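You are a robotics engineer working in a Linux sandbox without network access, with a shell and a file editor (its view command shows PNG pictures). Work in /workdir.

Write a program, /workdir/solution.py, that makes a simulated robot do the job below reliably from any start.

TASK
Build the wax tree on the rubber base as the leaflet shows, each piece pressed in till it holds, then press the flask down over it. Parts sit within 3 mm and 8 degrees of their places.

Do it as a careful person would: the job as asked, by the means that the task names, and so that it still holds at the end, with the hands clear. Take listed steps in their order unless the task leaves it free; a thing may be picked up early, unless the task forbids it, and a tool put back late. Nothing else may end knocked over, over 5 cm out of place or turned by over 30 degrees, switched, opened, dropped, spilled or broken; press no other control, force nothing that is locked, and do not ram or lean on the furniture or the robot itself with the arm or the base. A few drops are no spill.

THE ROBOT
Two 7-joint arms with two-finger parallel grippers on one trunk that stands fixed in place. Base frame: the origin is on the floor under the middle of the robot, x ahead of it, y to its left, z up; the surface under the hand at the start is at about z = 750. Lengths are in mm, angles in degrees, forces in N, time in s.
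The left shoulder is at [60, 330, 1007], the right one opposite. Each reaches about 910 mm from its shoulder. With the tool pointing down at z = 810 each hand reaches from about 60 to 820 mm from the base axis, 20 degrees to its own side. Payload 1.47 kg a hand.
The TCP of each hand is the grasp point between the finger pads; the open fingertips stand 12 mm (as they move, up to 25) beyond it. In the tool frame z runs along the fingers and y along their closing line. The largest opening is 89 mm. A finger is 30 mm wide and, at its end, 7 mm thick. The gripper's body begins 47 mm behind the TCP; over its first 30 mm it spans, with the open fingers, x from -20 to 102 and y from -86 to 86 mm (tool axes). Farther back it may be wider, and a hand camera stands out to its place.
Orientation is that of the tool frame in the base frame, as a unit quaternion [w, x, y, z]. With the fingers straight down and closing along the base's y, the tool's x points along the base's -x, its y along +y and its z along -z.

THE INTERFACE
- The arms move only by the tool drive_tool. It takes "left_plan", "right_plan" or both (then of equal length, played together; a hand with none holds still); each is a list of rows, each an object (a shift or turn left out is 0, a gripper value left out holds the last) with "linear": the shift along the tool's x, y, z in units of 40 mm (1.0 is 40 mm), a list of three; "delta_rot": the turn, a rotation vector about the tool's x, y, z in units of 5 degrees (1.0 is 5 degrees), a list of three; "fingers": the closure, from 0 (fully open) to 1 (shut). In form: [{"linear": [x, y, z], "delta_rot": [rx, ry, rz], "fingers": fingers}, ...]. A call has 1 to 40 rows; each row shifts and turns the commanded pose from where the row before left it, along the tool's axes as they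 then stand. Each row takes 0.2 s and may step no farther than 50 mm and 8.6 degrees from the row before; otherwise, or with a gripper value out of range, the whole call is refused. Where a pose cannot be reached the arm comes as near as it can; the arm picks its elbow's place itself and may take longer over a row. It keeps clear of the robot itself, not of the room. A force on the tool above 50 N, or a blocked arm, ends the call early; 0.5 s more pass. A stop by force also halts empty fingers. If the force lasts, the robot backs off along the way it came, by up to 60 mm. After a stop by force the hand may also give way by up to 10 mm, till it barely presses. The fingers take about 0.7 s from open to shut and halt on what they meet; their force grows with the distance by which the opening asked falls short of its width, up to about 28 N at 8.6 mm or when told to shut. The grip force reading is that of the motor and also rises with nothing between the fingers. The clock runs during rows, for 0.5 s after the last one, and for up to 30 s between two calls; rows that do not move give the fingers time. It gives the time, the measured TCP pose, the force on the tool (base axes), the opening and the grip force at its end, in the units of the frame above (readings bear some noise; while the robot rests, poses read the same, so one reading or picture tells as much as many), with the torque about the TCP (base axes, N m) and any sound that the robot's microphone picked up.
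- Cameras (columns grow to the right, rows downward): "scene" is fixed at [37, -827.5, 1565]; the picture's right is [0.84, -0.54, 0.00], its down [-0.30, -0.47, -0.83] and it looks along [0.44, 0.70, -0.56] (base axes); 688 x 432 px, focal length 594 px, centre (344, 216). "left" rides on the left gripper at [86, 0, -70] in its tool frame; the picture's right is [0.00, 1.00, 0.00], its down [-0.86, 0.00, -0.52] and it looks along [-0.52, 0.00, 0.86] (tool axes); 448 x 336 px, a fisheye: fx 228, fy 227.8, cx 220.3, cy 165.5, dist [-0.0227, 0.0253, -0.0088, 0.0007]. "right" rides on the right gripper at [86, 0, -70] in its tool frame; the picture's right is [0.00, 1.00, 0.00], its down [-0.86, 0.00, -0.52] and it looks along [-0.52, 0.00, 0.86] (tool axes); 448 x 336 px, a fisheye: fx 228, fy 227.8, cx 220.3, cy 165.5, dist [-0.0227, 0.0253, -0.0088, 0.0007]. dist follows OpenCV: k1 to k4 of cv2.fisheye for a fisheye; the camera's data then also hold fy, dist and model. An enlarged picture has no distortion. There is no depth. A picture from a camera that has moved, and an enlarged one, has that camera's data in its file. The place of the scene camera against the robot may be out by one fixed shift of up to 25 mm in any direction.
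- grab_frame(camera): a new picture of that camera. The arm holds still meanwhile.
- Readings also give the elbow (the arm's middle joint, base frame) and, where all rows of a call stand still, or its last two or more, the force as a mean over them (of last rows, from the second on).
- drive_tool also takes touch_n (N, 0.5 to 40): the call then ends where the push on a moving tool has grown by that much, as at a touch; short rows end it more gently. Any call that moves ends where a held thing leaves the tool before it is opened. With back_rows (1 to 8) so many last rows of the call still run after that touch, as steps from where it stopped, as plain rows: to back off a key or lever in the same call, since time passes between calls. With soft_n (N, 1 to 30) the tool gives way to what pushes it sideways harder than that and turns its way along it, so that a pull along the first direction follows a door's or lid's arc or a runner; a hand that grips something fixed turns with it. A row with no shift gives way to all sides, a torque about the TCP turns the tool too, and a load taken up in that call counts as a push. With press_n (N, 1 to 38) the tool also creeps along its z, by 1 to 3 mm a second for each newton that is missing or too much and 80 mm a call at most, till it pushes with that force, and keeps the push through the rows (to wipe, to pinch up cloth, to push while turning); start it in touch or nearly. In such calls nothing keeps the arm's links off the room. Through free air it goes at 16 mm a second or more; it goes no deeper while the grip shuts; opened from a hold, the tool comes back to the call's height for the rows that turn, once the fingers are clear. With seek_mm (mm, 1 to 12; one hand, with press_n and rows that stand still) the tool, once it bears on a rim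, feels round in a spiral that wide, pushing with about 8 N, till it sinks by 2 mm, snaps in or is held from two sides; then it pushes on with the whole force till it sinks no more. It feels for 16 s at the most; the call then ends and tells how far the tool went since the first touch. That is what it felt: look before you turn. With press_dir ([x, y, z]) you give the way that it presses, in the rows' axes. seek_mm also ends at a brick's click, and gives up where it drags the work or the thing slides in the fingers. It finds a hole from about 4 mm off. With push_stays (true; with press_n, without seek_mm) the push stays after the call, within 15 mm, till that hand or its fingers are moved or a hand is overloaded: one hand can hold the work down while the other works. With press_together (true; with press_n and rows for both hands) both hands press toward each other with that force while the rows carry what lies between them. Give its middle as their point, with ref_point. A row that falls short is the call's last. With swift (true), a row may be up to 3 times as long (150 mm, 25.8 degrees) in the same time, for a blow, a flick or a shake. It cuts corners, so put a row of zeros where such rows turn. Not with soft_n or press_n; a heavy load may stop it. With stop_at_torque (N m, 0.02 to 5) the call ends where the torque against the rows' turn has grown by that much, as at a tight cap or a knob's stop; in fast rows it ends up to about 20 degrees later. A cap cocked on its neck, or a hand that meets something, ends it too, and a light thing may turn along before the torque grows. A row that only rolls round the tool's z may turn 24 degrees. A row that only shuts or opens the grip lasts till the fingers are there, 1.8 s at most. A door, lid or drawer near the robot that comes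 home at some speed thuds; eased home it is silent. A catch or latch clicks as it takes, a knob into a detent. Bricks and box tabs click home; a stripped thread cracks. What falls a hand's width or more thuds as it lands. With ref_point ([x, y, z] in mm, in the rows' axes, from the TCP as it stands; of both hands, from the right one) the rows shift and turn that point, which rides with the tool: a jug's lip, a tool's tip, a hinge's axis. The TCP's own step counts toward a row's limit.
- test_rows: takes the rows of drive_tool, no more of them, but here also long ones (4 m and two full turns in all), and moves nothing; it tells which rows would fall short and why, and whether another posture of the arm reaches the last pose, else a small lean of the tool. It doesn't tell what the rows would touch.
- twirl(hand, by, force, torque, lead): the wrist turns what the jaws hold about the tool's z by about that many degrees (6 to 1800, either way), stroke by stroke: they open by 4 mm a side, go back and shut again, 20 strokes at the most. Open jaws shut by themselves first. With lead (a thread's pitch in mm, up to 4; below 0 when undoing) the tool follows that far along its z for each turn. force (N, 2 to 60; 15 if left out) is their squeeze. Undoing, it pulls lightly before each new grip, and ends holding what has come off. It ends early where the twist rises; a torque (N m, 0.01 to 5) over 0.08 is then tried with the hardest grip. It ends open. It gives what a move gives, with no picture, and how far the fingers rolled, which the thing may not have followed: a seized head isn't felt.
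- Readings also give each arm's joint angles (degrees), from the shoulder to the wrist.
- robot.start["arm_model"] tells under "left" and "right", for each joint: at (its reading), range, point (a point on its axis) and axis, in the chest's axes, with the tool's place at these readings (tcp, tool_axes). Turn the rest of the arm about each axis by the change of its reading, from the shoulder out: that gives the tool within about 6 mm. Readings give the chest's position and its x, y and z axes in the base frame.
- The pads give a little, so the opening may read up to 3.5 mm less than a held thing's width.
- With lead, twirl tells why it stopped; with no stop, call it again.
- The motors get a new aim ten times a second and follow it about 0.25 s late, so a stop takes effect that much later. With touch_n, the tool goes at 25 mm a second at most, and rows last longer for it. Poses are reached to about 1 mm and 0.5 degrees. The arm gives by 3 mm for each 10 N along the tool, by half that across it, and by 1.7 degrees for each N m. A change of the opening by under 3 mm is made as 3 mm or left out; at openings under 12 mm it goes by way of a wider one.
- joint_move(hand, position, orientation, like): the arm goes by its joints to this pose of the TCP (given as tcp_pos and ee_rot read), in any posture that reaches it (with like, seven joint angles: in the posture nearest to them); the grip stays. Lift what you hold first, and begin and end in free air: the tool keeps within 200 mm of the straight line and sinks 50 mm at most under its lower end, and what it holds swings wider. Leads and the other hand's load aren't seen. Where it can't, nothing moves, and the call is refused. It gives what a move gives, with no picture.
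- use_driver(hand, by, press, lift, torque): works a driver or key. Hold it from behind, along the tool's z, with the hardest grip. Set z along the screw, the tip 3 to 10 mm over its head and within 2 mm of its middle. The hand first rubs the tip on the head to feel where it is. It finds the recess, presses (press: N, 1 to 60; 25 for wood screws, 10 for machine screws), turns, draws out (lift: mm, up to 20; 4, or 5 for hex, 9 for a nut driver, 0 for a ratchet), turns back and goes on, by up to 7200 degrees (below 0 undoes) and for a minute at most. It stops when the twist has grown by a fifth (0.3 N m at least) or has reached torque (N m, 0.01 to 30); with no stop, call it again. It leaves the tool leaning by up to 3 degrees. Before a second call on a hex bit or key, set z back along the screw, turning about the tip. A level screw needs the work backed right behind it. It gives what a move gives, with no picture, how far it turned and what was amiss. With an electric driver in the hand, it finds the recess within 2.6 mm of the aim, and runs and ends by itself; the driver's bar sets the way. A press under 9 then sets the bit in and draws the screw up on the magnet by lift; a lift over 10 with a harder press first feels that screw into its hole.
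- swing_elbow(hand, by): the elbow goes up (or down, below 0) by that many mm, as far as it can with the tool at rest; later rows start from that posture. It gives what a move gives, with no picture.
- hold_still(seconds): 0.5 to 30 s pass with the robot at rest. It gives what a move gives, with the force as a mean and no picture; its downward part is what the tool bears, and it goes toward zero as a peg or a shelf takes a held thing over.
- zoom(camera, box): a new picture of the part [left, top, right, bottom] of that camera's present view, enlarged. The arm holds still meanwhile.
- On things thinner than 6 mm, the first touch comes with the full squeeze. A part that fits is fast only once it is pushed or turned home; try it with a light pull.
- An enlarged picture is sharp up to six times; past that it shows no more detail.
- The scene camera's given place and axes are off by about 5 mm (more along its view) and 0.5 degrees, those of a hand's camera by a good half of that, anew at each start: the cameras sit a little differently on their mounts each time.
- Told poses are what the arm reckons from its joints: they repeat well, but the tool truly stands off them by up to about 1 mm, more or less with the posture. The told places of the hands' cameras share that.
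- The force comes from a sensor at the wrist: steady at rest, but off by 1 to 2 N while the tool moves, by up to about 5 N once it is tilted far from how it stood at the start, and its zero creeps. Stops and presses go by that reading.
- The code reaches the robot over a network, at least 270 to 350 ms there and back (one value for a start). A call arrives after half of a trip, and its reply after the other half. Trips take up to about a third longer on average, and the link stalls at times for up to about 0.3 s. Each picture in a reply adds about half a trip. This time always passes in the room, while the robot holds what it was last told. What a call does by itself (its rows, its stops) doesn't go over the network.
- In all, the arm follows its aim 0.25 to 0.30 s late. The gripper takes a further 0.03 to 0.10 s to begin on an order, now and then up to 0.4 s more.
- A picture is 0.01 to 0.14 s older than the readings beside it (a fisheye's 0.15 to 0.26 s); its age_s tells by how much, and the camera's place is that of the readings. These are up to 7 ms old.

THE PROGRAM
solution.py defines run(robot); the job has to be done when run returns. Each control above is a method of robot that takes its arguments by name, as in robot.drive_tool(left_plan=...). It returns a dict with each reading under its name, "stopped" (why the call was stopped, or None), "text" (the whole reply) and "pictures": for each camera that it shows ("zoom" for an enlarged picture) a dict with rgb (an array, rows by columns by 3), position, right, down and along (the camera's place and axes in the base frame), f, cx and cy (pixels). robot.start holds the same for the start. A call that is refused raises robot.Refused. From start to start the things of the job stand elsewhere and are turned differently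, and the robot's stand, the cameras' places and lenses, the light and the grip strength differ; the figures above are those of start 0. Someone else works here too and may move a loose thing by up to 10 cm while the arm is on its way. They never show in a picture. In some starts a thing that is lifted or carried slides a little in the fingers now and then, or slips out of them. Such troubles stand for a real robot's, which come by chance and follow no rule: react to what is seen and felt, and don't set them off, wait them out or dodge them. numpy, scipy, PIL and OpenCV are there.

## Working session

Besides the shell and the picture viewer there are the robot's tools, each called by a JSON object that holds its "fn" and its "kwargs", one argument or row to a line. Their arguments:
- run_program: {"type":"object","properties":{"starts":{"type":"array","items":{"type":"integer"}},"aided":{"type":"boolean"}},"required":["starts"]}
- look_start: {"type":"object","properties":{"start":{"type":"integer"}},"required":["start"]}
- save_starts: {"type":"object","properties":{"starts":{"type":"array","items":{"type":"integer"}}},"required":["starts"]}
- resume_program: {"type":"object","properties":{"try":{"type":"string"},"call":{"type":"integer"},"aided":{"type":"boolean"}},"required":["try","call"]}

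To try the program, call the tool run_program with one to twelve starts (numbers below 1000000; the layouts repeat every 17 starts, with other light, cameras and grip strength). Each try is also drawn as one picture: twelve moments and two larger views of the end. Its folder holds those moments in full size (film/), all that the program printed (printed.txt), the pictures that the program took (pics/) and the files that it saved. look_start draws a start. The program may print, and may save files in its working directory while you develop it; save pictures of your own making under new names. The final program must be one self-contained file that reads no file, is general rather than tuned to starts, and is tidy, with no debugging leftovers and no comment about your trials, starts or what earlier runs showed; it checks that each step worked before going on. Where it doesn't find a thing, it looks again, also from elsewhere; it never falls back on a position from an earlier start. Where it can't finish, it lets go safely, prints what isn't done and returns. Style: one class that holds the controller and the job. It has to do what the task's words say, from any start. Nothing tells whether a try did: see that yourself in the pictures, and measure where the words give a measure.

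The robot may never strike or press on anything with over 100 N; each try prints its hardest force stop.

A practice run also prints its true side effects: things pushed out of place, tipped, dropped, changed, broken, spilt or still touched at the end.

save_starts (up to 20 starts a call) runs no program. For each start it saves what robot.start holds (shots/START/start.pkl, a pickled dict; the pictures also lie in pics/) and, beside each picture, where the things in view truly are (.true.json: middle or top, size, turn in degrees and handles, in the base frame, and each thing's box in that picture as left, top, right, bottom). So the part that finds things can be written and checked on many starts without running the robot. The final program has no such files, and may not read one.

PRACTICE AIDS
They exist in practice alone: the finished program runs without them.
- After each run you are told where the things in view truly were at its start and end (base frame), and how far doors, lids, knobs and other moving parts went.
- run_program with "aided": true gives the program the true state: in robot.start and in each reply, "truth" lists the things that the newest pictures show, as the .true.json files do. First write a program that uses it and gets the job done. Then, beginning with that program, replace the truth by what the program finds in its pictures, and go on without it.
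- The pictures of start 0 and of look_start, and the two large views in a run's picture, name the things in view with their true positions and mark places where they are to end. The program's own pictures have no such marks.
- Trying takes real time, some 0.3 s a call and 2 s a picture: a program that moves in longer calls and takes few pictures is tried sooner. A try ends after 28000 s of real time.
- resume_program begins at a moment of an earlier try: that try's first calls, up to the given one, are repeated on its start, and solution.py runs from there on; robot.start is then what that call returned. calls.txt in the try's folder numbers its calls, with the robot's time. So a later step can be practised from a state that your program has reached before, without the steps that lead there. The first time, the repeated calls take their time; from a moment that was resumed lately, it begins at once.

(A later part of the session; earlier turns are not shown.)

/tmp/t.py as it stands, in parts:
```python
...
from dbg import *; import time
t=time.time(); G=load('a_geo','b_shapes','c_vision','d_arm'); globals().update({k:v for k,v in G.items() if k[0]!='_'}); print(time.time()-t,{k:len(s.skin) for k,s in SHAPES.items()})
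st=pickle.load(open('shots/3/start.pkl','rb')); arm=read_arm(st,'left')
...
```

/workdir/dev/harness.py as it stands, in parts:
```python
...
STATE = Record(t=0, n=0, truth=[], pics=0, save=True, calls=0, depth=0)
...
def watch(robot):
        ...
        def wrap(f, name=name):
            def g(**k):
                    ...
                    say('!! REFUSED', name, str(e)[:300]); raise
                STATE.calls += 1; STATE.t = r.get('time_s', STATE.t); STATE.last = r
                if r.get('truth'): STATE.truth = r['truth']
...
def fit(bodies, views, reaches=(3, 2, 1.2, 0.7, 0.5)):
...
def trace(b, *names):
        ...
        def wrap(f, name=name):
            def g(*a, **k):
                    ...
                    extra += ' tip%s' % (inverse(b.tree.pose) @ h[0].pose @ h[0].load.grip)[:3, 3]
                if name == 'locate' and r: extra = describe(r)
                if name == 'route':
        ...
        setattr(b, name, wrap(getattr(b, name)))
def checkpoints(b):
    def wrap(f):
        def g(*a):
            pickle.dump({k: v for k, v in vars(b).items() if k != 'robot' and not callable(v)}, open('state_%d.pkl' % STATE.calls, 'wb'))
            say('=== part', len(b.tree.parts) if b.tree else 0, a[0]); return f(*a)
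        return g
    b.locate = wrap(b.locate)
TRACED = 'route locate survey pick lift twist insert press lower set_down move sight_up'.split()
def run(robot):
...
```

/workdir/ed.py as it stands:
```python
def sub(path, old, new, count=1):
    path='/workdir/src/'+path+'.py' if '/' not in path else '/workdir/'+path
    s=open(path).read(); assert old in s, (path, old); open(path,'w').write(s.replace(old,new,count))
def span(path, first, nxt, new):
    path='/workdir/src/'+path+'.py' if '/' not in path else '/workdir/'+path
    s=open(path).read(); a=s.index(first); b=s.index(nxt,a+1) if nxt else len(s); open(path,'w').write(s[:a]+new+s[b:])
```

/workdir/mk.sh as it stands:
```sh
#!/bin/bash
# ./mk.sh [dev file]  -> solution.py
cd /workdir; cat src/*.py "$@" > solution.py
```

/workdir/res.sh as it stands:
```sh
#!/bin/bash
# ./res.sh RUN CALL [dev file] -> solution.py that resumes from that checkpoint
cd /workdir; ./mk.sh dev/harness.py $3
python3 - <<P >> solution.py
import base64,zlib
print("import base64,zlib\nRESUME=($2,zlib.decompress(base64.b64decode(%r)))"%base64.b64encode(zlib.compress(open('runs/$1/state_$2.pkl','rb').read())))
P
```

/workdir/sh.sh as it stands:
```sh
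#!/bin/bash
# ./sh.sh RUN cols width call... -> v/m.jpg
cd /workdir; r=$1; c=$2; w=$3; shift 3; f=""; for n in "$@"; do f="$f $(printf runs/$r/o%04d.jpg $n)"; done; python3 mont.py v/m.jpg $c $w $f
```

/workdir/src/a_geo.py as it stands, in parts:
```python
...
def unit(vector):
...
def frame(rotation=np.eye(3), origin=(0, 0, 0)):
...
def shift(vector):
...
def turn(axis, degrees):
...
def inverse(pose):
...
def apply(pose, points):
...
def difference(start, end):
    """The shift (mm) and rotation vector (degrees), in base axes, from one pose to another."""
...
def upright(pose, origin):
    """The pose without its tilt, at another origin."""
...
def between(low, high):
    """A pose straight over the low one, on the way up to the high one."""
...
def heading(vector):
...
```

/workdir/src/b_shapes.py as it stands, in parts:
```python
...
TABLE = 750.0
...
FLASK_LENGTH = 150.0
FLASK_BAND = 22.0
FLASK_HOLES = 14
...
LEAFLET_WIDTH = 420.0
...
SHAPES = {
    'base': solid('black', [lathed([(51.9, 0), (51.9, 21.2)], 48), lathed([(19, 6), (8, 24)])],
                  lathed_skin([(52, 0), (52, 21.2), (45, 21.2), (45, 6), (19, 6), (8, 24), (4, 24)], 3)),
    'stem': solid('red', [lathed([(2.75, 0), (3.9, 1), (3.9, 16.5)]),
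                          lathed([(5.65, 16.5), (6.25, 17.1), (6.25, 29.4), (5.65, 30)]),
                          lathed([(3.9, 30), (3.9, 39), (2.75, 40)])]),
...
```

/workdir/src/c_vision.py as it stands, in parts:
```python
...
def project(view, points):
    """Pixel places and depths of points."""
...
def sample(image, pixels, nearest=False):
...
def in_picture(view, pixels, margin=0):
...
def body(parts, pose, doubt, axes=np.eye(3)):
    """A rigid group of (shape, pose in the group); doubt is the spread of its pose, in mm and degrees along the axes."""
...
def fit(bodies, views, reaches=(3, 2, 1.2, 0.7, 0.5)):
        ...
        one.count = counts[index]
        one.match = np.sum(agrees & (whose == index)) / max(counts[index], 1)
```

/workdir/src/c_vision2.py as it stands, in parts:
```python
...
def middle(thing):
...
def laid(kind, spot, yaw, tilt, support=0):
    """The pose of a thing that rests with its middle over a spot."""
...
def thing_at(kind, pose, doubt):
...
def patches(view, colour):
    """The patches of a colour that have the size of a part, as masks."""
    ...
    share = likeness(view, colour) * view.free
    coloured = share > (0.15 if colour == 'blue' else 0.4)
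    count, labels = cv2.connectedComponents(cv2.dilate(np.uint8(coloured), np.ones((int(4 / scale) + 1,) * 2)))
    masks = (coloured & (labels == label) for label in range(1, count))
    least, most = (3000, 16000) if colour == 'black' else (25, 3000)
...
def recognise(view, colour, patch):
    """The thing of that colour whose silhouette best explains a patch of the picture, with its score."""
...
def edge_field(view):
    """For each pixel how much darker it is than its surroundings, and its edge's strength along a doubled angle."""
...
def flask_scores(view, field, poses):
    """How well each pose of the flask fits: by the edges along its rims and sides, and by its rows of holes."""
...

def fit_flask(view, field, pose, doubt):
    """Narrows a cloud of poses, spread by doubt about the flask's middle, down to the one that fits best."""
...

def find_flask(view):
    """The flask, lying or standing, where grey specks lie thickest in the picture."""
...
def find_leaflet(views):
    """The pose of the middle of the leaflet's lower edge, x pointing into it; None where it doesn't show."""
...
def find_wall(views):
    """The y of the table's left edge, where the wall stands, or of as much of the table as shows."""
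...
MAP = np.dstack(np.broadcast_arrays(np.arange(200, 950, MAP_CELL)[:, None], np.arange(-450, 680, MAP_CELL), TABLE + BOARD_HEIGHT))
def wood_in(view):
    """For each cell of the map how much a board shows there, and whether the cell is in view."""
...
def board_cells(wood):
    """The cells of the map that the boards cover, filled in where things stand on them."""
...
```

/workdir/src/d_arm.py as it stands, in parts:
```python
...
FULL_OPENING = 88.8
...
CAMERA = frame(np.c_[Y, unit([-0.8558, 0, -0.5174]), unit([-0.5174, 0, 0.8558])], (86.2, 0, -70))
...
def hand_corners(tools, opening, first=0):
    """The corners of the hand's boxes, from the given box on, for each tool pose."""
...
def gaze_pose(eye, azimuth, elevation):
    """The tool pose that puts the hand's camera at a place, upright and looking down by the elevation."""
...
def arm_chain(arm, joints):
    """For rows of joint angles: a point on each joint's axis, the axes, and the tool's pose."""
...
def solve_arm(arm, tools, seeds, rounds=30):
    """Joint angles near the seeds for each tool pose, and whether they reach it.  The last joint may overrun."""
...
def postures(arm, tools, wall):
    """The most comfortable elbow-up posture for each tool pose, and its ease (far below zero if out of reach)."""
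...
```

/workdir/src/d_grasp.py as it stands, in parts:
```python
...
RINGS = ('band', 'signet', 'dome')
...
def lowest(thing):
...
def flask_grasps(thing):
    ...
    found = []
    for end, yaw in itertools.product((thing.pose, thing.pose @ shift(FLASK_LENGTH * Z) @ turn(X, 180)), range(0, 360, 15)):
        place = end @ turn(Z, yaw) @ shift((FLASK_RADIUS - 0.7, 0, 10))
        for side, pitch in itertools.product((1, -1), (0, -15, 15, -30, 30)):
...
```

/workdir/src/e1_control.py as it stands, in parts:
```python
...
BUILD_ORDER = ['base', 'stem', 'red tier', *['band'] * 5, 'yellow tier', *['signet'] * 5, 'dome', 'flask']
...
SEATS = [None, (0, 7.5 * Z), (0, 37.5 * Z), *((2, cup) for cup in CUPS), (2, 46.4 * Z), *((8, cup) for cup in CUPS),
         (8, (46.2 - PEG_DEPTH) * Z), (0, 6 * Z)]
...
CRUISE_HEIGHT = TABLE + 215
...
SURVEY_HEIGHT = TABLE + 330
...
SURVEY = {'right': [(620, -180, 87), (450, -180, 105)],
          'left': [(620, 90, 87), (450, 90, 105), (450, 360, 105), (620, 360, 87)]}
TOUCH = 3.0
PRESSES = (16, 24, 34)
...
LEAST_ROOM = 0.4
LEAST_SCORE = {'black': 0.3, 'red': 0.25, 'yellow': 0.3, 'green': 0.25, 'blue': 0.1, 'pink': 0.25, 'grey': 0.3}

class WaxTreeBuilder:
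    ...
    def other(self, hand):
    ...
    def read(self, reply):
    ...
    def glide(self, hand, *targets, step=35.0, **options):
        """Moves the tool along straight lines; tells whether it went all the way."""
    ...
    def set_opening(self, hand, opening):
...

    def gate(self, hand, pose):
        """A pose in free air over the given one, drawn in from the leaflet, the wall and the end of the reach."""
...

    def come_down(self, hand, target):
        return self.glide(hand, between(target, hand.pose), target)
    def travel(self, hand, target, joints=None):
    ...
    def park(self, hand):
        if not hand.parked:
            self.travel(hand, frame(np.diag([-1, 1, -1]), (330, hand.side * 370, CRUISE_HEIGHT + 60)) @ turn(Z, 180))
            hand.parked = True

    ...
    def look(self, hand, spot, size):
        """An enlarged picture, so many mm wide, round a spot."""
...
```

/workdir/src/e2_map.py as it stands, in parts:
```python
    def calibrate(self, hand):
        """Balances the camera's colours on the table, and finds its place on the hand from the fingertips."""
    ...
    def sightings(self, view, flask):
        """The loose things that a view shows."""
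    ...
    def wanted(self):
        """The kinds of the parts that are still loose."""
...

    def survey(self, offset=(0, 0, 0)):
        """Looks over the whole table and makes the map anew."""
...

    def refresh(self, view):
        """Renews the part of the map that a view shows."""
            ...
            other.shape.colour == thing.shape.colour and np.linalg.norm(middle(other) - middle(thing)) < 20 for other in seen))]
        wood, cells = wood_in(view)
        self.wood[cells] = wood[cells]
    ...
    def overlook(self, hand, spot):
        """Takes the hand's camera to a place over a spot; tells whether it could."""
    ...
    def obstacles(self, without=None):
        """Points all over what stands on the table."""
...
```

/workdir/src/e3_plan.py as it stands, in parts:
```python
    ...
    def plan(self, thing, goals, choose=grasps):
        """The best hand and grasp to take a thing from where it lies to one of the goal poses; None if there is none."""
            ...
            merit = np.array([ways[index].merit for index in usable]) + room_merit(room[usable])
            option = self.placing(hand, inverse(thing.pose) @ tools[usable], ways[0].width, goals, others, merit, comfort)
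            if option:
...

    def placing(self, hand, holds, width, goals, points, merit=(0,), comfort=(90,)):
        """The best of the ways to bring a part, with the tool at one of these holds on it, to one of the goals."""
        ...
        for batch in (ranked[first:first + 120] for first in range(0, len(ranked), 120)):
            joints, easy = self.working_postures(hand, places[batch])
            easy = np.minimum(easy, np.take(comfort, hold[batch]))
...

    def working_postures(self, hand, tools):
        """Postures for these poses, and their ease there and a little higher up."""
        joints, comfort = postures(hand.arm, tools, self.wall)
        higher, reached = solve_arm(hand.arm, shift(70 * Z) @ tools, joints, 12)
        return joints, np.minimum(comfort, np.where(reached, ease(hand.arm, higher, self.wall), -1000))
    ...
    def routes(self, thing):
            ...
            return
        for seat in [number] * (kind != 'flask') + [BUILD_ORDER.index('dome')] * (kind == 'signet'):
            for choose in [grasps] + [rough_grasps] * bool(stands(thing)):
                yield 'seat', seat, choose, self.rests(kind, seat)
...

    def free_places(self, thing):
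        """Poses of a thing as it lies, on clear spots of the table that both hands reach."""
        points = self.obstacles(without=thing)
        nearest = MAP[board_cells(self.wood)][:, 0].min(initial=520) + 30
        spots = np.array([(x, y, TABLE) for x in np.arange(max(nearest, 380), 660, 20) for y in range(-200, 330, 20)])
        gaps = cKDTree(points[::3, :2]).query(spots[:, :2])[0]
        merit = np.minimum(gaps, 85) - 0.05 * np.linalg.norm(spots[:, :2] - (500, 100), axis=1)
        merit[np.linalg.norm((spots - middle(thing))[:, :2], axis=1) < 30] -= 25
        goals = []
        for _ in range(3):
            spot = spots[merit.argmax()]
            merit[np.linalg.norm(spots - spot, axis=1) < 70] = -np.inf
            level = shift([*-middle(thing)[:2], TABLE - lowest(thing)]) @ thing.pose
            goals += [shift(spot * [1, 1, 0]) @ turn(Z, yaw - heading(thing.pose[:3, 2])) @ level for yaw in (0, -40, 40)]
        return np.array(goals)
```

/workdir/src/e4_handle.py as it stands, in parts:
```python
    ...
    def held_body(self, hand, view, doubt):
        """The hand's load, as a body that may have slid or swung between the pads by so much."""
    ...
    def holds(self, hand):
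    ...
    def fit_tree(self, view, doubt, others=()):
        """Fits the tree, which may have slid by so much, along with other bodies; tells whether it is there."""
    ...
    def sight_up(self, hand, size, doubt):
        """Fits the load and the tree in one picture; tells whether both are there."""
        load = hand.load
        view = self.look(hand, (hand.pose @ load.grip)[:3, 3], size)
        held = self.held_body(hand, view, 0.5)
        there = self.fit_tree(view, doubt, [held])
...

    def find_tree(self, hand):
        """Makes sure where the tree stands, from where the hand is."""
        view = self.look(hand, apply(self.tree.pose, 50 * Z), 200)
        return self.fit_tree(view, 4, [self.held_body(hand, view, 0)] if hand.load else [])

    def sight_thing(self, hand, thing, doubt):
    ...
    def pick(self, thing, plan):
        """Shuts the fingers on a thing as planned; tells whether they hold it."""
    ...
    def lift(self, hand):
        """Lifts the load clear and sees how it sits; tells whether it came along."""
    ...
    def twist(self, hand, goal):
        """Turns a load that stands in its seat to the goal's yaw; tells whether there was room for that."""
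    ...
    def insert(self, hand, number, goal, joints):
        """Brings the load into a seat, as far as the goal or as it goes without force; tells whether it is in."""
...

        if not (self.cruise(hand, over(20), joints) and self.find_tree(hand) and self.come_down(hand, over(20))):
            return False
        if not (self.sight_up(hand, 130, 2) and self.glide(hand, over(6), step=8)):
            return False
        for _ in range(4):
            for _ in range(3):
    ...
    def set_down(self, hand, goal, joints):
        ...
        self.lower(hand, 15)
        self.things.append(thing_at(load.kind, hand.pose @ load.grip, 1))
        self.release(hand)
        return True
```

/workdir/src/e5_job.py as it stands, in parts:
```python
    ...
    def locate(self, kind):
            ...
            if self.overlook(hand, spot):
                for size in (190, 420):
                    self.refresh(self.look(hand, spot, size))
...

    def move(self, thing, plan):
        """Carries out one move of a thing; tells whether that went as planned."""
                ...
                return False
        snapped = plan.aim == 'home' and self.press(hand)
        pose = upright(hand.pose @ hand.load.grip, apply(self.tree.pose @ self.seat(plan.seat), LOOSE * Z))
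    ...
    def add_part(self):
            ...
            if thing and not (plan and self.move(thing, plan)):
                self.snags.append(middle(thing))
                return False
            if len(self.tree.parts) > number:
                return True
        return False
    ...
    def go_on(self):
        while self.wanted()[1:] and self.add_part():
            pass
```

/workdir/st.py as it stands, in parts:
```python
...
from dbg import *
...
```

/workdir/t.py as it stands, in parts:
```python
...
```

```bash
cd /workdir; python3 - <<'E'
from ed import *
sub('c_vision2',"""    coloured = share > (0.15 if colour == 'blue' else 0.4)
    count, labels = cv2.connectedComponents(cv2.dilate(np.uint8(coloured), np.ones((int(4 / scale) + 1,) * 2)))
""","""    coloured = share > {'blue': 0.15, 'yellow': 0.2}.get(colour, 0.4)
    gap = 12 if colour == 'yellow' else 4
    count, labels = cv2.connectedComponents(cv2.dilate(np.uint8(coloured), np.ones((int(gap / scale) + 1,) * 2)))
""")
sub('e1_control',"'yellow': 0.3,","'yellow': 0.22,")
span('c_vision2','def fit_flask(','def find_flask(','''def fit_flask(view, field, pose, doubt, pivot=None, axes=np.eye(3)):
    """Narrows a cloud of poses, spread by doubt about a pivot or the flask's middle, down to the one that fits best."""
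    doubt = np.add(doubt, 1e-4)
    random, mean, spread = np.random.default_rng(0), np.zeros(6), np.diag(doubt ** 2)
    centre = apply(pose, SHAPES['flask'].middle)
    pivot, scale = centre if pivot is None else pivot, project(view, centre)[1] / view.f
    for _ in range(9):
        changes = random.multivariate_normal(mean, spread, 300)
        spins = Rotation.from_rotvec(changes[:, 3:] @ axes.T, degrees=True).as_matrix()
        poses = np.tile(pose, (len(changes), 1, 1))
        poses[:, :3, :3], poses[:, :3, 3] = spins @ pose[:3, :3], pivot + changes[:, :3] @ axes.T + spins @ (pose[:3, 3] - pivot)
        blurred = cv2.GaussianBlur(field, (0, 0), np.clip(0.15 * np.sqrt(np.trace(spread)) / scale, 1, 6))
        edges, holes = flask_scores(view, blurred, poses)
        best = np.argsort(0.002 * np.sum((changes / doubt) ** 2, axis=1) - edges - holes)[:25]
        spread, mean = np.cov(changes[best].T) + 0.1 * spread, changes[best].mean(axis=0)
    flask = thing_at('flask', poses[best[0]], doubt)
    flask.match, flask.score = edges[best[0]], np.sqrt(max(edges[best[0]] * holes[best[0]], 0))
    return flask


''')
sub('c_vision',"""        one.match = np.sum(agrees & (whose == index)) / max(counts[index], 1)
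""","""        one.match = np.sum(agrees & (whose == index)) / max(counts[index], 1)
        shape, pose = one.parts[0]
        if shape.colour == 'grey':
            flask = fit_flask(views[0], edge_field(views[0]), one.pose @ pose, one.doubt, one.pose[:3, 3], one.axes)
            one.pose, one.match = flask.pose @ inverse(pose), 2 * flask.match
""")
sub('d_grasp',"FLASK_RADIUS - 0.7, 0, 10","FLASK_RADIUS - 1.8, 0, 10")
span('e2_map','    def survey(','    def refresh(','''    def sweep(self, offset):
        """Pictures of the whole table."""
        views = []
        for hand in self.hands[::-1]:
            self.park(self.other(hand))
            for x, y, elevation in SURVEY[hand.name]:
                eye = np.minimum(np.add((x, y, SURVEY_HEIGHT), offset), [np.inf, self.wall - 120, np.inf])
                self.travel(hand, gaze_pose(eye, 0, elevation))
                if not hand.calibrated:
                    self.calibrate(hand)
                self.set_opening(hand, FULL_OPENING)
                views.append(self.look(hand, apply(hand.pose @ CAMERA, 300 * Z), 600))
        return views

    def survey(self):
        """Makes the map anew, and looks again from elsewhere while a part is missing from it."""
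        views, seen, seated = [], [], [thing for thing in self.things if thing.seat]
        for offset in SURVEY_OFFSETS:
            latest = self.sweep(offset)
            views += latest
            self.leaflet = find_leaflet(views)
            if self.leaflet is not None:
                self.front = apply(self.leaflet, [(0, -LEAFLET_WIDTH / 2, 0), (0, LEAFLET_WIDTH / 2, 0)])[:, 0].min() - 50
            seen += [thing for view in latest for thing in self.sightings(view, flask=True)]
            self.wall = find_wall(views)
            wood, shown = np.sum([wood_in(view) for view in views], axis=0)
            self.wood = wood / np.maximum(shown, 1)
            self.things = list(seated)
            for thing in sorted(seen, key=lambda thing: -thing.score):
                alike = [other for other in self.things if other.shape.colour == thing.shape.colour]
                if (sum(other.kind == thing.kind for other in alike) < self.wanted().count(thing.kind)
                        and all(np.linalg.norm((middle(other) - middle(thing))[:2]) > 22 for other in alike)):
                    self.things.append(thing)
            if len(self.things) == len(self.wanted()):
                return

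''')
span('e2_map','    def refresh(','        wood, cells = wood_in','''    def refresh(self, view, flask):
        """Renews the part of the map that a view shows."""
        def shown(thing, margin):
            pixels = project(view, apply(thing.pose, thing.shape.skin[::10]))[0]
            return in_picture(view, pixels, margin).all() and sample(np.float32(view.free), pixels).mean() > 0.7

        def outdated(thing):
            if thing.kind == 'flask' or thing.seat:
                return flask and not thing.seat
            return shown(thing, 25) or any(other.shape.colour == thing.shape.colour
                                           and np.linalg.norm(middle(other) - middle(thing)) < 20 for other in seen)

        seen = [thing for thing in self.sightings(view, flask) if shown(thing, 0)]
        self.things = seen + [thing for thing in self.things if not outdated(thing)]
''')
sub('e1_control',"TOUCH = 3.0","SURVEY_OFFSETS = [(0, 0, 0), (45, -70, -30), (-40, 70, -30)]\nTOUCH = 3.0")
span('e1_control','    def gate(','    def come_down(','''    def extremes(self, hand, pose):
        """The outermost points of the hand and its load at a tool pose."""
        points = hand_corners(pose[None], hand.opening)[0]
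        return np.vstack([points, apply(pose @ hand.load.grip, hand.load.shape.points)]) if hand.load else points

    def gate(self, hand, pose):
        """A pose in free air over the given one, drawn in from the leaflet, the wall and the end of the reach."""
        outward = (pose[:3, 3] - 250 * pose[:3, 2] - hand.arm.points[0]) * [1, 1, 0]
        spot = pose[:3, 3] - unit(outward) * max(np.linalg.norm(outward) - 560, 0)
        spot[2] += max(CRUISE_HEIGHT - self.extremes(hand, pose)[:, 2].min(), 0)
        return frame(pose[:3, :3], np.minimum(spot, [self.front, self.wall - 140, np.inf]))

    def swing(self, hand, target, joints, splits=3):
        """Goes by the joints to a pose in free air; by halves where the way would dip, stray or is refused."""
        like = solve_arm(hand.arm, target[None], [joints])[0][0]
        path = np.linspace(hand.joints, like, 11)
        tools = arm_chain(hand.arm, path)[2]
        points = np.vstack([self.extremes(hand, tool) for tool in tools])
        if not splits or (points[:, 2].min() > CRUISE_HEIGHT - 30 and np.all(points[:, :2] < [self.front + 110, self.wall - 20])):
            quaternion = np.roll(Rotation.from_matrix(target[:3, :3]).as_quat(), 1)
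            try:
                return not self.read(self.robot.joint_move(hand=hand.name, position=target[:3, 3].tolist(),
                                                           orientation=quaternion.tolist(), like=like.tolist()))['stopped']
            except self.robot.Refused:
                if not splits:
                    return False
        return self.swing(hand, self.gate(hand, tools[5]), path[5], splits - 1) and self.swing(hand, target, like, splits - 1)

    def cruise(self, hand, target, joints=None):
        """Goes up and across to the gate of a pose, in the posture that leads down to those joint angles."""
        if joints is None:
            joints = postures(hand.arm, target[None], self.wall)[0][0]
        leave, hand.parked = self.gate(hand, hand.pose), False
        risen = np.abs(difference(hand.pose, leave)).max() < 5 or self.glide(hand, between(hand.pose, leave), leave)
        return risen and self.swing(hand, self.gate(hand, target), joints)

''')
sub('e1_control',"""            self.travel(hand, frame(np.diag([-1, 1, -1]), (330, hand.side * 370, CRUISE_HEIGHT + 60)) @ turn(Z, 180))
            hand.parked = True""","""            hand.parked = self.travel(hand, shift((330, hand.side * 370, CRUISE_HEIGHT + 60)) @ turn(X, 180))""")

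# planner
sub('e3_plan',"option = self.placing(hand, inverse(thing.pose) @ tools[usable], ways[0].width, goals, others, merit, comfort)","option = self.placing(hand, thing.kind, inverse(thing.pose) @ tools[usable], ways[0].width, goals, others, merit, comfort)")
sub('e3_plan',"def placing(self, hand, holds,","def placing(self, hand, kind, holds,")
sub('e3_plan',"joints, easy = self.working_postures(hand, places[batch])","joints, easy = self.working_postures(hand, places[batch], 170 if kind == 'flask' else 70)")
sub('e3_plan',"def working_postures(self, hand, tools):","def working_postures(self, hand, tools, rise=70):")
sub('e3_plan',"shift(70 * Z) @ tools","shift(rise * Z) @ tools")
sub('e3_plan',"""        for seat in [number] * (kind != 'flask') + [BUILD_ORDER.index('dome')] * (kind == 'signet'):
""","""        spares = [later for later in range(len(SEATS) - 1, number, -1) if SEATS[later][0] == SEATS[number][0] and kind in RINGS]
        for seat in [number] * (kind != 'flask') + [later for later in spares if BUILD_ORDER[later] in RINGS]:
""")
span('e3_plan','    def free_places(',None,'''    def free_places(self, thing):
        """Poses of a thing as it lies, or of the flask on end, on clear spots of the table that both hands reach."""
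        points = self.obstacles(without=thing)
        nearest = MAP[board_cells(self.wood)][:, 0].min(initial=520) + 30
        spots = np.array([(x, y, TABLE) for x in np.arange(max(nearest, 380), 660, 20) for y in range(-200, 330, 20)])
        gaps = cKDTree(points[::3, :2]).query(spots[:, :2])[0]
        merit = np.minimum(gaps, 85) - 0.05 * np.linalg.norm(spots[:, :2] - (500, 100), axis=1)
        merit[np.linalg.norm((spots - middle(thing))[:, :2], axis=1) < 30] -= 25
        level = shift([*-middle(thing)[:2], -lowest(thing)]) @ thing.pose
        poses = [turn(Z, yaw - heading(thing.pose[:3, 2])) @ level for yaw in (0, -40, 40)]
        if thing.kind == 'flask':
            poses = [turn(Z, yaw) @ end for yaw in range(0, 360, 30) for end in FLASK_ENDS]
        goals = []
        for _ in range(3):
            spot = spots[merit.argmax()]
            merit[np.linalg.norm(spots - spot, axis=1) < 70] = -np.inf
            goals += [shift(spot) @ pose for pose in poses]
        return np.array(goals)
''')
sub('b_shapes',"FLASK_BAND =","FLASK_ENDS = [np.eye(4), shift(FLASK_LENGTH * Z) @ turn(X, 180)]\nFLASK_BAND =")
sub('d_grasp',"itertools.product((thing.pose, thing.pose @ shift(FLASK_LENGTH * Z) @ turn(X, 180)), range(0, 360, 15))","itertools.product(thing.pose @ FLASK_ENDS, range(0, 360, 15))")

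sub('e4_handle',"""        if not (self.cruise(hand, over(20), joints) and self.find_tree(hand) and self.come_down(hand, over(20))):
            return False
        if not (self.sight_up(hand, 130, 2) and self.glide(hand, over(6), step=8)):
            return False
""","""        heights = (155, 100, 45, 6) if load.kind == 'flask' else (20, 6)
        if not (self.cruise(hand, over(heights[0]), joints) and self.tree_stays(hand) and self.come_down(hand, over(heights[0]))):
            return False
        for above, below in zip(heights, heights[1:]):
            if not (self.sight_up(hand, 130 + above, 2) and self.glide(hand, over(above), over(below), step=6, touch_n=TOUCH)):
                return False
""")
sub('e4_handle',"""    def find_tree(self, hand):
        \"\"\"Makes sure where the tree stands, from where the hand is.\"\"\"
        view = self.look(hand, apply(self.tree.pose, 50 * Z), 200)
        return self.fit_tree(view, 4, [self.held_body(hand, view, 0)] if hand.load else [])
""","""    def tree_stays(self, hand):
        \"\"\"Whether the tree is still in its place, as far as the loaded hand's camera can tell.\"\"\"
        view = self.look(hand, apply(self.tree.pose, 50 * Z), 200)
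        return self.fit_tree(view, 4, [self.held_body(hand, view, 0)]) or self.tree.count < 25

    def search_tree(self, hands):
        \"\"\"Looks from above for the tree, which may have been moved and turned; tells whether it was found.\"\"\"
        before = self.tree.pose
        for hand, offset in itertools.product(hands, SURVEY_OFFSETS):
            spot = before[:3, 3] + np.multiply(offset, [1, 1, 0])
            self.park(self.other(hand))
            if not self.overlook(hand, spot):
                continue
            view = self.look(hand, spot, 420)
            for base in (recognise(view, 'black', patch) for patch in patches(view, 'black')):
                guesses = [body(self.tree.parts, upright(before, base.pose[:3, 3]) @ turn(Z, yaw), (3, 3, 0.3, 0.1, 0.1, 6))
                           for yaw in range(-180, 180, 12)]
                for guess in guesses:
                    fit([guess], [view], (5, 3, 2))
                best = max(guesses, key=lambda guess: guess.match - 3e-4 * abs(difference(before, guess.pose)[5]))
                if best.match > 0.5:
                    for thing in self.things:
                        thing.pose = best.pose @ inverse(before) @ thing.pose if thing.seat else thing.pose
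                    self.tree.pose = best.pose
                    return self.fit_tree(self.look(hand, apply(best.pose, 50 * Z), 200), 2)
        return False
""")
sub('e4_handle',"""        view = self.look(hand, (hand.pose @ load.grip)[:3, 3], size)
""","""        view = self.look(hand, (hand.pose @ load.grip)[:3, 3], size + 80 * (load.kind == 'flask'))
""")
sub('e4_handle',"""        self.things.append(thing_at(load.kind, hand.pose @ load.grip, 1))
        self.release(hand)
        return True
""","""        self.things.append(thing_at(load.kind, hand.pose @ load.grip, 1))
        self.release(hand)
        return True

    def recover(self, hand):
        \"\"\"Frees the hand after a move that failed; what it still holds is put on the table.\"\"\"
        if self.holds(hand):
            load = hand.load
            goals = self.free_places(thing_at(load.kind, load.source, 1))
            way = self.placing(hand, load.kind, inverse(load.grip)[None], load.width, goals, self.obstacles())
            if self.set_down(hand, *((way.goal, way.putting) if way else (goals[0], None))):
                return
        if hand.load:
            self.things.append(thing_at(hand.load.kind, laid(hand.load.kind, hand.pose[:3, 3], 0, 90), 1))
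            self.release(hand)
""")
span('e5_job','                for size in (190, 420):','                    seen =','''                for size in (420,) if kind == 'flask' else (190, 420):
                    self.refresh(self.look(hand, spot, size), flask=kind == 'flask')
''')
span('e5_job','    def move(','        snapped =','''    def carry(self, hand, plan):
        """Lifts the load and brings it to a goal of the plan; tells whether it got there."""
        places = inverse(self.tree.pose) @ np.array([plan.goal, *plan.goals])
        if not self.lift(hand):
            return False
        for _ in range(3):
            load, goals = hand.load, self.tree.pose @ places
            way = self.placing(hand, load.kind, inverse(load.grip)[None], load.width, goals, self.obstacles())
            goal, joints = (way.goal, way.putting) if way else (goals[0], plan.putting)
            if plan.aim == 'table':
                return self.set_down(hand, goal, joints)
            if self.insert(hand, plan.seat, goal, joints):
                return True
            if not (self.holds(hand) and self.search_tree([self.other(hand), hand])):
                return False
            self.park(self.other(hand))
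        return False

    def move(self, thing, plan):
        """Carries out one move of a thing; tells whether that went as planned."""
        hand, number = plan.hand, len(self.tree.parts)
        if not (self.pick(thing, plan) and (thing.seat == number and self.twist(hand, plan.goal) or self.carry(hand, plan))):
            return False
        if plan.aim == 'table':
            return True
''')
sub('e5_job',"""                self.snags.append(middle(thing))
                return False
""","""                self.snags.append(middle(thing))
                if plan:
                    self.recover(plan.hand)
""")
sub('e5_job',"while self.wanted()[1:] and","while self.wanted() and")
sub('dev/harness.py',"lower set_down move sight_up'","lower set_down move search_tree recover'")
sub('dev/harness.py',"                if name == 'locate' and r","                if name == 'survey': extra = 'missing %d wall %.0f front %.0f' % (len(b.wanted()) - len(b.things), b.wall, b.front)\n                if name == 'locate' and r")
sub('dev/harness.py',"def checkpoints(b):\n    def wrap(f):\n        def g(*a):\n","def checkpoints(b):\n    def wrap(f):\n        def g(*a):\n            if len(b.snags) >= globals().get('MOST_SNAGS', 3): raise RuntimeError('snags')\n")
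sub('dev/harness.py',"STATE.calls += 1;","STATE.calls += 1; STATE.splits = 0;")
E
python3 t.py; ./res.sh 020_start0 380; cat > lg.sh <<'E'
#!/bin/bash
# ./lg.sh RUN -> compact log
grep -v "fit \|touch row\|lower \|lift True\|pick True\|insert True\|=== \|heard: snap\|twist True\|press True" /workdir/runs/$1/log.txt | cut -c1-${2:-190}
E
chmod +x lg.sh
```

```text
[1.02 0.98 1.  ]
[[0.41 0.45 0.49]
 [0.13 0.19 0.24]]
29 340 [666.65 199.1  771.99] 0.5261904761904762 0.8571428571428571
[[0.42 0.45 0.5 ]
 [0.13 0.2  0.23]]
46 317 [665.2  199.19 771.26] 0.40633420658682634 0.7125
46 12 [447.16 348.62 773.1 ] 0.0 0.0
```

{"fn": "resume_program", "kwargs": {
  "try": "020_start0",
  "call": 380
}}

```text
start 0: the program ran to its end; ended at 984 s after 192 calls; force stops 0; side effects: none; picture: runs/021_start0/film.png
truly, at the start (base frame, mm): rubber sprue base middle [449.0, 167.0, 762.0], turned -129.0 degrees; wax stem middle [558.0, 143.0, 756.0], turned -123.0 degrees; red wax tier middle [628.0, 396.0, 792.0], turned -129.0 degrees; wax band middle [435.0, 24.0, 772.0], turned -90.0 degrees; wax band middle [475.0, -24.0, 772.0], turned -90.0 degrees; wax band middle [515.0, 24.0, 772.0], turned -90.0 degrees; wax band middle [555.0, -24.0, 772.0], turned -90.0 degrees; wax band middle [595.0, 24.0, 772.0], turned -90.0 degrees; yellow wax tier middle [668.0, 202.0, 773.0], turned -43.0 degrees; wax signet middle [691.0, 112.0, 753.0], turned -30.0 degrees; wax signet middle [378.0, 341.0, 753.0], turned 105.0 degrees; wax signet middle [695.0, 44.0, 753.0], turned 95.0 degrees; wax signet middle [397.0, -51.0, 753.0], turned -148.0 degrees; wax signet middle [577.0, 215.0, 753.0], turned 152.0 degrees; wax dome middle [511.0, -55.0,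 754.0], turned -112.0 degrees; perforated flask middle [614.0, -151.0, 794.0], turned 53.0 degrees
truly, at the end (base frame, mm): rubber sprue base middle [452.0, 167.0, 762.0], turned -131.0 degrees; wax stem middle [452.0, 167.0, 778.0], turned -68.0 degrees; red wax tier middle [454.0, 168.0, 816.0], turned -85.0 degrees; wax band middle [463.0, 143.0, 811.0], turned -87.0 degrees; wax band middle [429.0, 181.0, 811.0], turned 95.0 degrees; wax band middle [458.0, 194.0, 811.0], turned -85.0 degrees; wax band middle [431.0, 150.0, 813.0], turned 102.0 degrees; wax band middle [479.0, 170.0, 811.0], turned -85.0 degrees; yellow wax tier middle [668.0, 202.0, 773.0], turned -36.0 degrees; wax signet middle [647.0, 120.0, 753.0], turned 50.0 degrees; wax signet middle [496.0, 228.0, 753.0], turned -10.0 degrees; wax signet middle [695.0, 44.0, 753.0], turned 95.0 degrees; wax signet middle [397.0, -51.0, 753.0], turned -148.0 degrees; wax signet middle [587.0, 200.0, 753.0], turned 89.0 degrees; wax dome middle [511.0, -55.0, 754.0], turned -112.0 degrees; perforated flask middle [614.0, -151.0, 794.0], turned 53.0 degrees
```

```bash
cd /workdir; ./lg.sh 021_start0 | head -40; grep -n "" runs/021_start0/calls.txt | sed -n '378,383p'; grep "" runs/020_start0/calls.txt | sed -n '378,383p'
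```

```text
[387 640] locate  signet [576.3 214.5 754. ] tilt 83 s0.86 m0.98 (4s)
[387 640] route  signet seat 10 grasps left room 3.5 3.9 ease 15 z[-0.5 -0.8 -0.1] take[ 12  27   0 114   0  38  85] put[ -12   43    1   98   50  108 -138] (7s)
[403 675]  insert !! False l [ 472.9  212.1 1028.8] o20.0 F[ 0.1 -0.2  0. ] (6s)
[413 691]  search_tree True  (14s)
[420 705]  insert !! False l [464.7 214.  894.8] o20.0 F[-0.2 -0.3  0.2] (4s)
[448 753]  search_tree !! False  (35s)
[448 753] move !! False l [392.4 269.1 965.2] o20.0 F[-0.4 -0.3  0.3] (70s)
[456 771]  set_down True l [592.8 139.  805.6] o24.1 F[-0.4 -0.8  0.3] (8s)
[456 771] recover None l [592.8 139.  805.6] o24.1 F[-0.4 -0.8  0.3] (8s)
[460 776] locate  signet [587.4 140.1 753.7] tilt 84 s0.83 m1.00 (2s)
[460 776] route  signet seat 10 grasps left room 3.5 4.1 ease 14 z[-0.4 -0.9 -0.1] take[ 19  32   0 105   0  41  32] put[ -14   39    0  106   53  104 -140] (9s)
[478 815]  insert !! False l [466.9 212.9 897. ] o20.0 F[-0.1 -0.4  0. ] (6s)
[506 862]  search_tree !! False  (33s)
[506 862] move !! False l [392.9 269.  965.4] o20.0 F[-0.4 -0.7  0.3] (48s)
[514 880]  set_down True l [593.9 200.8 805.4] o24.8 F[-0.4 -0.8  0.2] (7s)
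[514 880] recover None l [593.9 200.8 805.4] o24.8 F[-0.4 -0.8  0.2] (7s)
[518 885] locate  signet [691.5 111.4 753.9] tilt 83 s0.85 m1.00 (3s)
[518 885] route  signet seat 10 grasps left room 3.3 3.9 ease 14 z[-0.4 -0.9 -0.1] take[ 19  51   0  71   0  56 -89] put[ -14   38    0  105   53  104 -139] (7s)
[536 920]  insert !! False l [465.6 212.5 894.7] o20.0 F[-0.4 -0.6  0.1] (6s)
[564 967]  search_tree !! False  (34s)
[564 967] move !! False l [391.9 269.9 966.2] o20.0 F[-0.5 -0.6  0.2] (49s)
[572 984]  set_down True l [650.4 118.5 806.6] o24.8 F[-0.4 -1.  -0.1] (10s)
[572 984] recover None l [650.4 118.5 806.6] o24.8 F[-0.4 -1.  -0.1] (10s)
[572 984] !! ERROR Traceback (most recent call last):
  File "solution.py", line 1614, in run
    else: b.go_on() if 'RESUME' in globals() else b.build()
          ~~~~~~~^^
  File "solution.py", line 1534, in go_on
    while self.wanted() and self.add_part():
                            ~~~~~~~~~~~~~^^
  File "solution.py", line 1515, in add_part
    thing = self.locate(kind)
  File "solution.py", line 1600, in g
    if len(b.snags) >= globals().get('MOST_SNAGS', 3): raise RuntimeError('snags')
                                                       ^^^^^^^^^^^^^^^^^^^^^^^^^^^
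RuntimeError: snags

[572 984] END
378:378 629.5 s drive_tool
379:379 631.3 s drive_tool
380:380 631.6 s zoom
381:381 633.7 s drive_tool
382:382 634.8 s joint_move
383:383 635.9 s joint_move
378 631.8 s drive_tool
379 633.6 s drive_tool
380 633.9 s zoom
381 636.0 s drive_tool
382 637.9 s joint_move
383 639.3 s drive_tool
```

View /workdir/runs/021_start0/film.png

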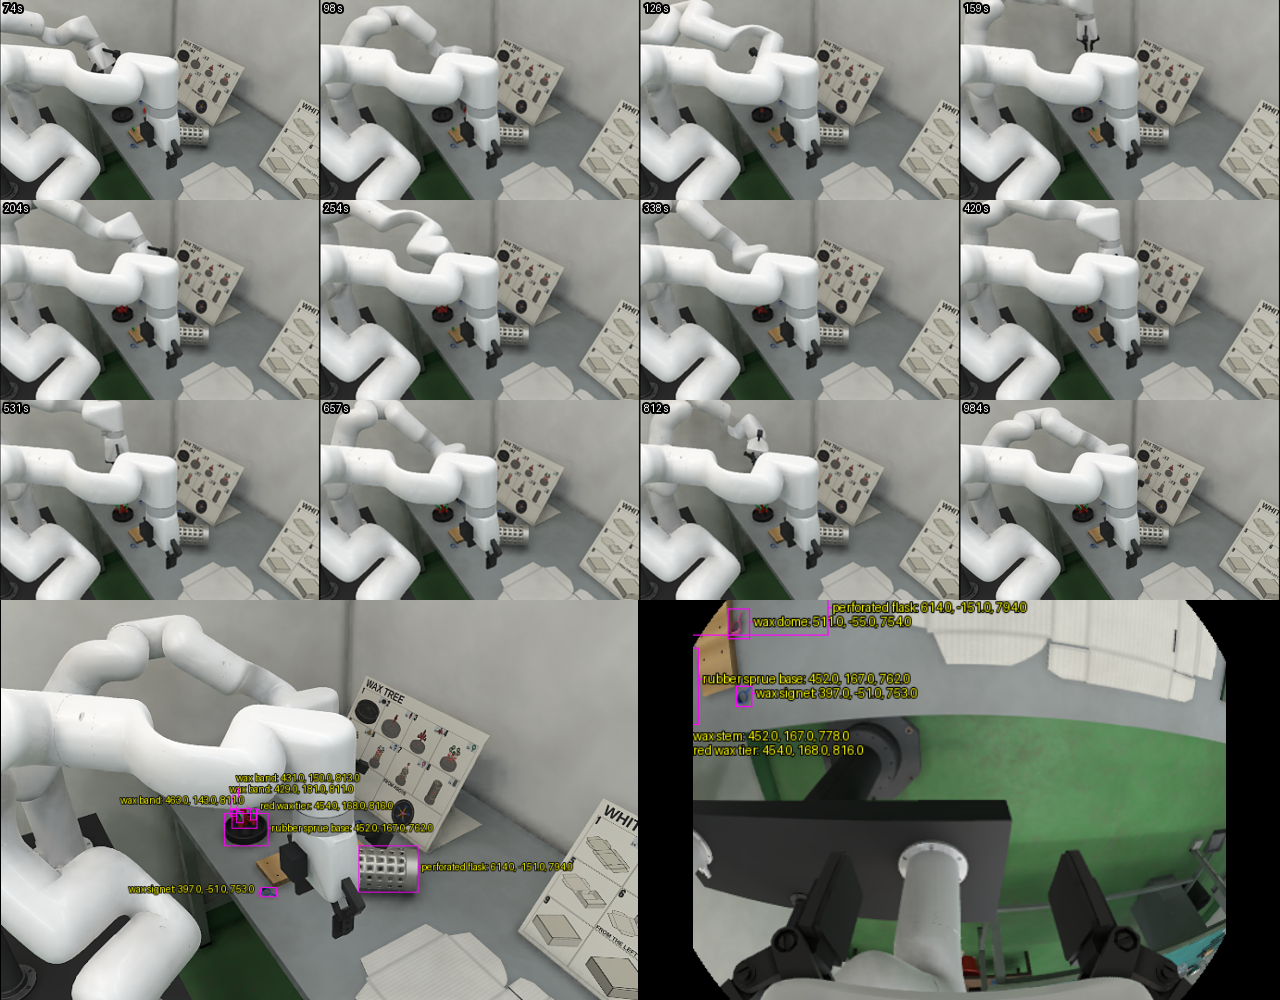

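```bash
cd /workdir; ./mk.sh dev/harness.py; git add -A src dev *.sh *.md ed.py >/dev/null 2>&1; git commit -qm wip
```

```text
bash: git: command not found
```

{"fn": "run_program", "kwargs": {
  "starts": [1,2,3]
}}

```text
start 1: the program ran to its end; ended at 1117 s after 669 calls; force stops 0; side effects: none; picture: runs/022_start1/film.png
truly, at the start (base frame, mm): rubber sprue base middle [613.0, 169.0, 762.0], turned -175.0 degrees; wax stem middle [457.0, 144.0, 756.0], turned 16.0 degrees; red wax tier middle [544.0, 441.0, 785.0], turned -12.0 degrees; wax band middle [485.0, 24.0, 772.0], turned -90.0 degrees; wax band middle [525.0, -24.0, 772.0], turned -90.0 degrees; wax band middle [565.0, 24.0, 772.0], turned -90.0 degrees; wax band middle [605.0, -24.0, 772.0], turned -90.0 degrees; wax band middle [645.0, 24.0, 772.0], turned -90.0 degrees; yellow wax tier middle [691.0, 422.0, 773.0], turned -85.0 degrees; wax signet middle [542.0, -68.0, 753.0], turned 125.0 degrees; wax signet middle [420.0, 0.0, 753.0], turned 148.0 degrees; wax signet middle [622.0, 81.0, 753.0], turned -172.0 degrees; wax signet middle [501.0, -143.0, 753.0], turned -3.0 degrees; wax signet middle [595.0, -178.0, 753.0], turned 14.0 degrees; wax dome middle [510.0, 147.0, 754.0], turned -5.0 degrees; perforated flask middle [674.0, -183.0, 794.0], turned -179.0 degrees
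truly, at the end (base frame, mm): rubber sprue base middle [619.0, 171.0, 762.0], turned -178.0 degrees; wax stem middle [619.0, 171.0, 778.0], turned -125.0 degrees; red wax tier middle [620.0, 173.0, 816.0], turned -25.0 degrees; wax band middle [624.0, 144.0, 811.0], turned -100.0 degrees; wax band middle [525.0, -24.0, 772.0], turned -90.0 degrees; wax band middle [630.0, 195.0, 811.0], turned 85.0 degrees; wax band middle [498.0, 259.0, 767.0], turned -73.0 degrees; wax band middle [646.0, 168.0, 811.0], turned 81.0 degrees; yellow wax tier middle [691.0, 422.0, 773.0], turned -85.0 degrees; wax signet middle [542.0, -68.0, 753.0], turned 125.0 degrees; wax signet middle [420.0, 0.0, 753.0], turned 148.0 degrees; wax signet middle [622.0, 81.0, 753.0], turned -172.0 degrees; wax signet middle [501.0, -143.0, 753.0], turned -3.0 degrees; wax signet middle [595.0, -178.0, 753.0], turned 14.0 degrees; wax dome middle [509.0, 147.0, 754.0], turned -5.0 degrees; perforated flask middle [674.0, -183.0, 794.0], turned -179.0 degrees

start 2: the program ran to its end; ended at 1714 s after 950 calls; force stops 0; side effects: none; picture: runs/022_start2/film.png
truly, at the start (base frame, mm): rubber sprue base middle [749.0, 256.0, 762.0], turned 171.0 degrees; wax stem middle [608.0, 224.0, 756.0], turned -63.0 degrees; red wax tier middle [565.0, 505.0, 778.0], turned -116.0 degrees; wax band middle [535.0, 124.0, 772.0], turned -90.0 degrees; wax band middle [575.0, 76.0, 772.0], turned -90.0 degrees; wax band middle [615.0, 124.0, 772.0], turned -90.0 degrees; wax band middle [655.0, 76.0, 772.0], turned -90.0 degrees; wax band middle [695.0, 124.0, 772.0], turned -90.0 degrees; yellow wax tier middle [621.0, 400.0, 787.0], turned 151.0 degrees; wax signet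 middle [613.0, -10.0, 753.0], turned -133.0 degrees; wax signet middle [538.0, 268.0, 753.0], turned 53.0 degrees; wax signet middle [486.0, 72.0, 753.0], turned 125.0 degrees; wax signet middle [493.0, -12.0, 753.0], turned -159.0 degrees; wax signet middle [563.0, 200.0, 753.0], turned 164.0 degrees; wax dome middle [552.0, -29.0, 754.0], turned 12.0 degrees; perforated flask middle [819.0, -90.0, 794.0], turned -133.0 degrees
truly, at the end (base frame, mm): rubber sprue base middle [753.0, 259.0, 762.0], turned 173.0 degrees; wax stem middle [753.0, 259.0, 778.0], turned -152.0 degrees; red wax tier middle [755.0, 257.0, 816.0], turned -128.0 degrees; wax band middle [745.0, 285.0, 811.0], turned -54.0 degrees; wax band middle [774.0, 242.0, 811.0], turned 122.0 degrees; wax band middle [744.0, 234.0, 811.0], turned 121.0 degrees; wax band middle [726.0, 260.0, 811.0], turned 124.0 degrees; wax band middle [775.0, 274.0, 811.0], turned 122.0 degrees; yellow wax tier middle [755.0, 257.0, 857.0], turned -129.0 degrees; wax signet middle [726.0, 260.0, 859.0], turned 124.0 degrees; wax signet middle [775.0, 274.0, 859.0], turned 125.0 degrees; wax signet middle [774.0, 242.0, 859.0], turned 124.0 degrees; wax signet middle [743.0, 234.0, 859.0], turned 124.0 degrees; wax signet middle [746.0, 285.0, 859.0], turned 126.0 degrees; wax dome middle [753.0, 259.0, 890.0], turned 124.0 degrees; perforated flask middle [549.0, -40.0, 825.0], turned 177.0 degrees

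start 3: the program ran to its end; ended at 147 s after 77 calls; force stops 0; side effects: none; picture: runs/022_start3/film.png
truly, at the start (base frame, mm): rubber sprue base middle [655.0, 166.0, 762.0], turned -7.0 degrees; wax stem middle [627.0, 263.0, 756.0], turned -87.0 degrees; red wax tier middle [456.0, 454.0, 778.0], turned -132.0 degrees; wax band middle [435.0, 74.0, 772.0], turned -90.0 degrees; wax band middle [475.0, 26.0, 772.0], turned -90.0 degrees; wax band middle [515.0, 74.0, 772.0], turned -90.0 degrees; wax band middle [555.0, 26.0, 772.0], turned -90.0 degrees; wax band middle [595.0, 74.0, 772.0], turned -90.0 degrees; yellow wax tier middle [475.0, 275.0, 773.0], turned -91.0 degrees; wax signet middle [380.0, -58.0, 753.0], turned 74.0 degrees; wax signet middle [699.0, -199.0, 753.0], turned 83.0 degrees; wax signet middle [384.0, 187.0, 753.0], turned -139.0 degrees; wax signet middle [515.0, -27.0, 753.0], turned 111.0 degrees; wax signet middle [672.0, 0.0, 753.0], turned -35.0 degrees; wax dome middle [694.0, 316.0, 754.0], turned 32.0 degrees; perforated flask middle [633.0, -89.0, 794.0], turned 146.0 degrees
truly, at the end (base frame, mm): rubber sprue base middle [655.0, 166.0, 762.0], turned -7.0 degrees; wax stem middle [627.0, 263.0, 756.0], turned -87.0 degrees; red wax tier middle [456.0, 454.0, 778.0], turned -132.0 degrees; wax band middle [435.0, 74.0, 772.0], turned -90.0 degrees; wax band middle [475.0, 26.0, 772.0], turned -90.0 degrees; wax band middle [515.0, 74.0, 772.0], turned -90.0 degrees; wax band middle [555.0, 26.0, 772.0], turned -90.0 degrees; wax band middle [595.0, 74.0, 772.0], turned -90.0 degrees; yellow wax tier middle [475.0, 275.0, 773.0], turned -91.0 degrees; wax signet middle [380.0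, -58.0, 753.0], turned 74.0 degrees; wax signet middle [699.0, -199.0, 753.0], turned 83.0 degrees; wax signet middle [384.0, 187.0, 753.0], turned -139.0 degrees; wax signet middle [515.0, -27.0, 753.0], turned 111.0 degrees; wax signet middle [672.0, 0.0, 753.0], turned -35.0 degrees; wax dome middle [694.0, 316.0, 754.0], turned 32.0 degrees; perforated flask middle [633.0, -89.0, 794.0], turned 146.0 degrees
```

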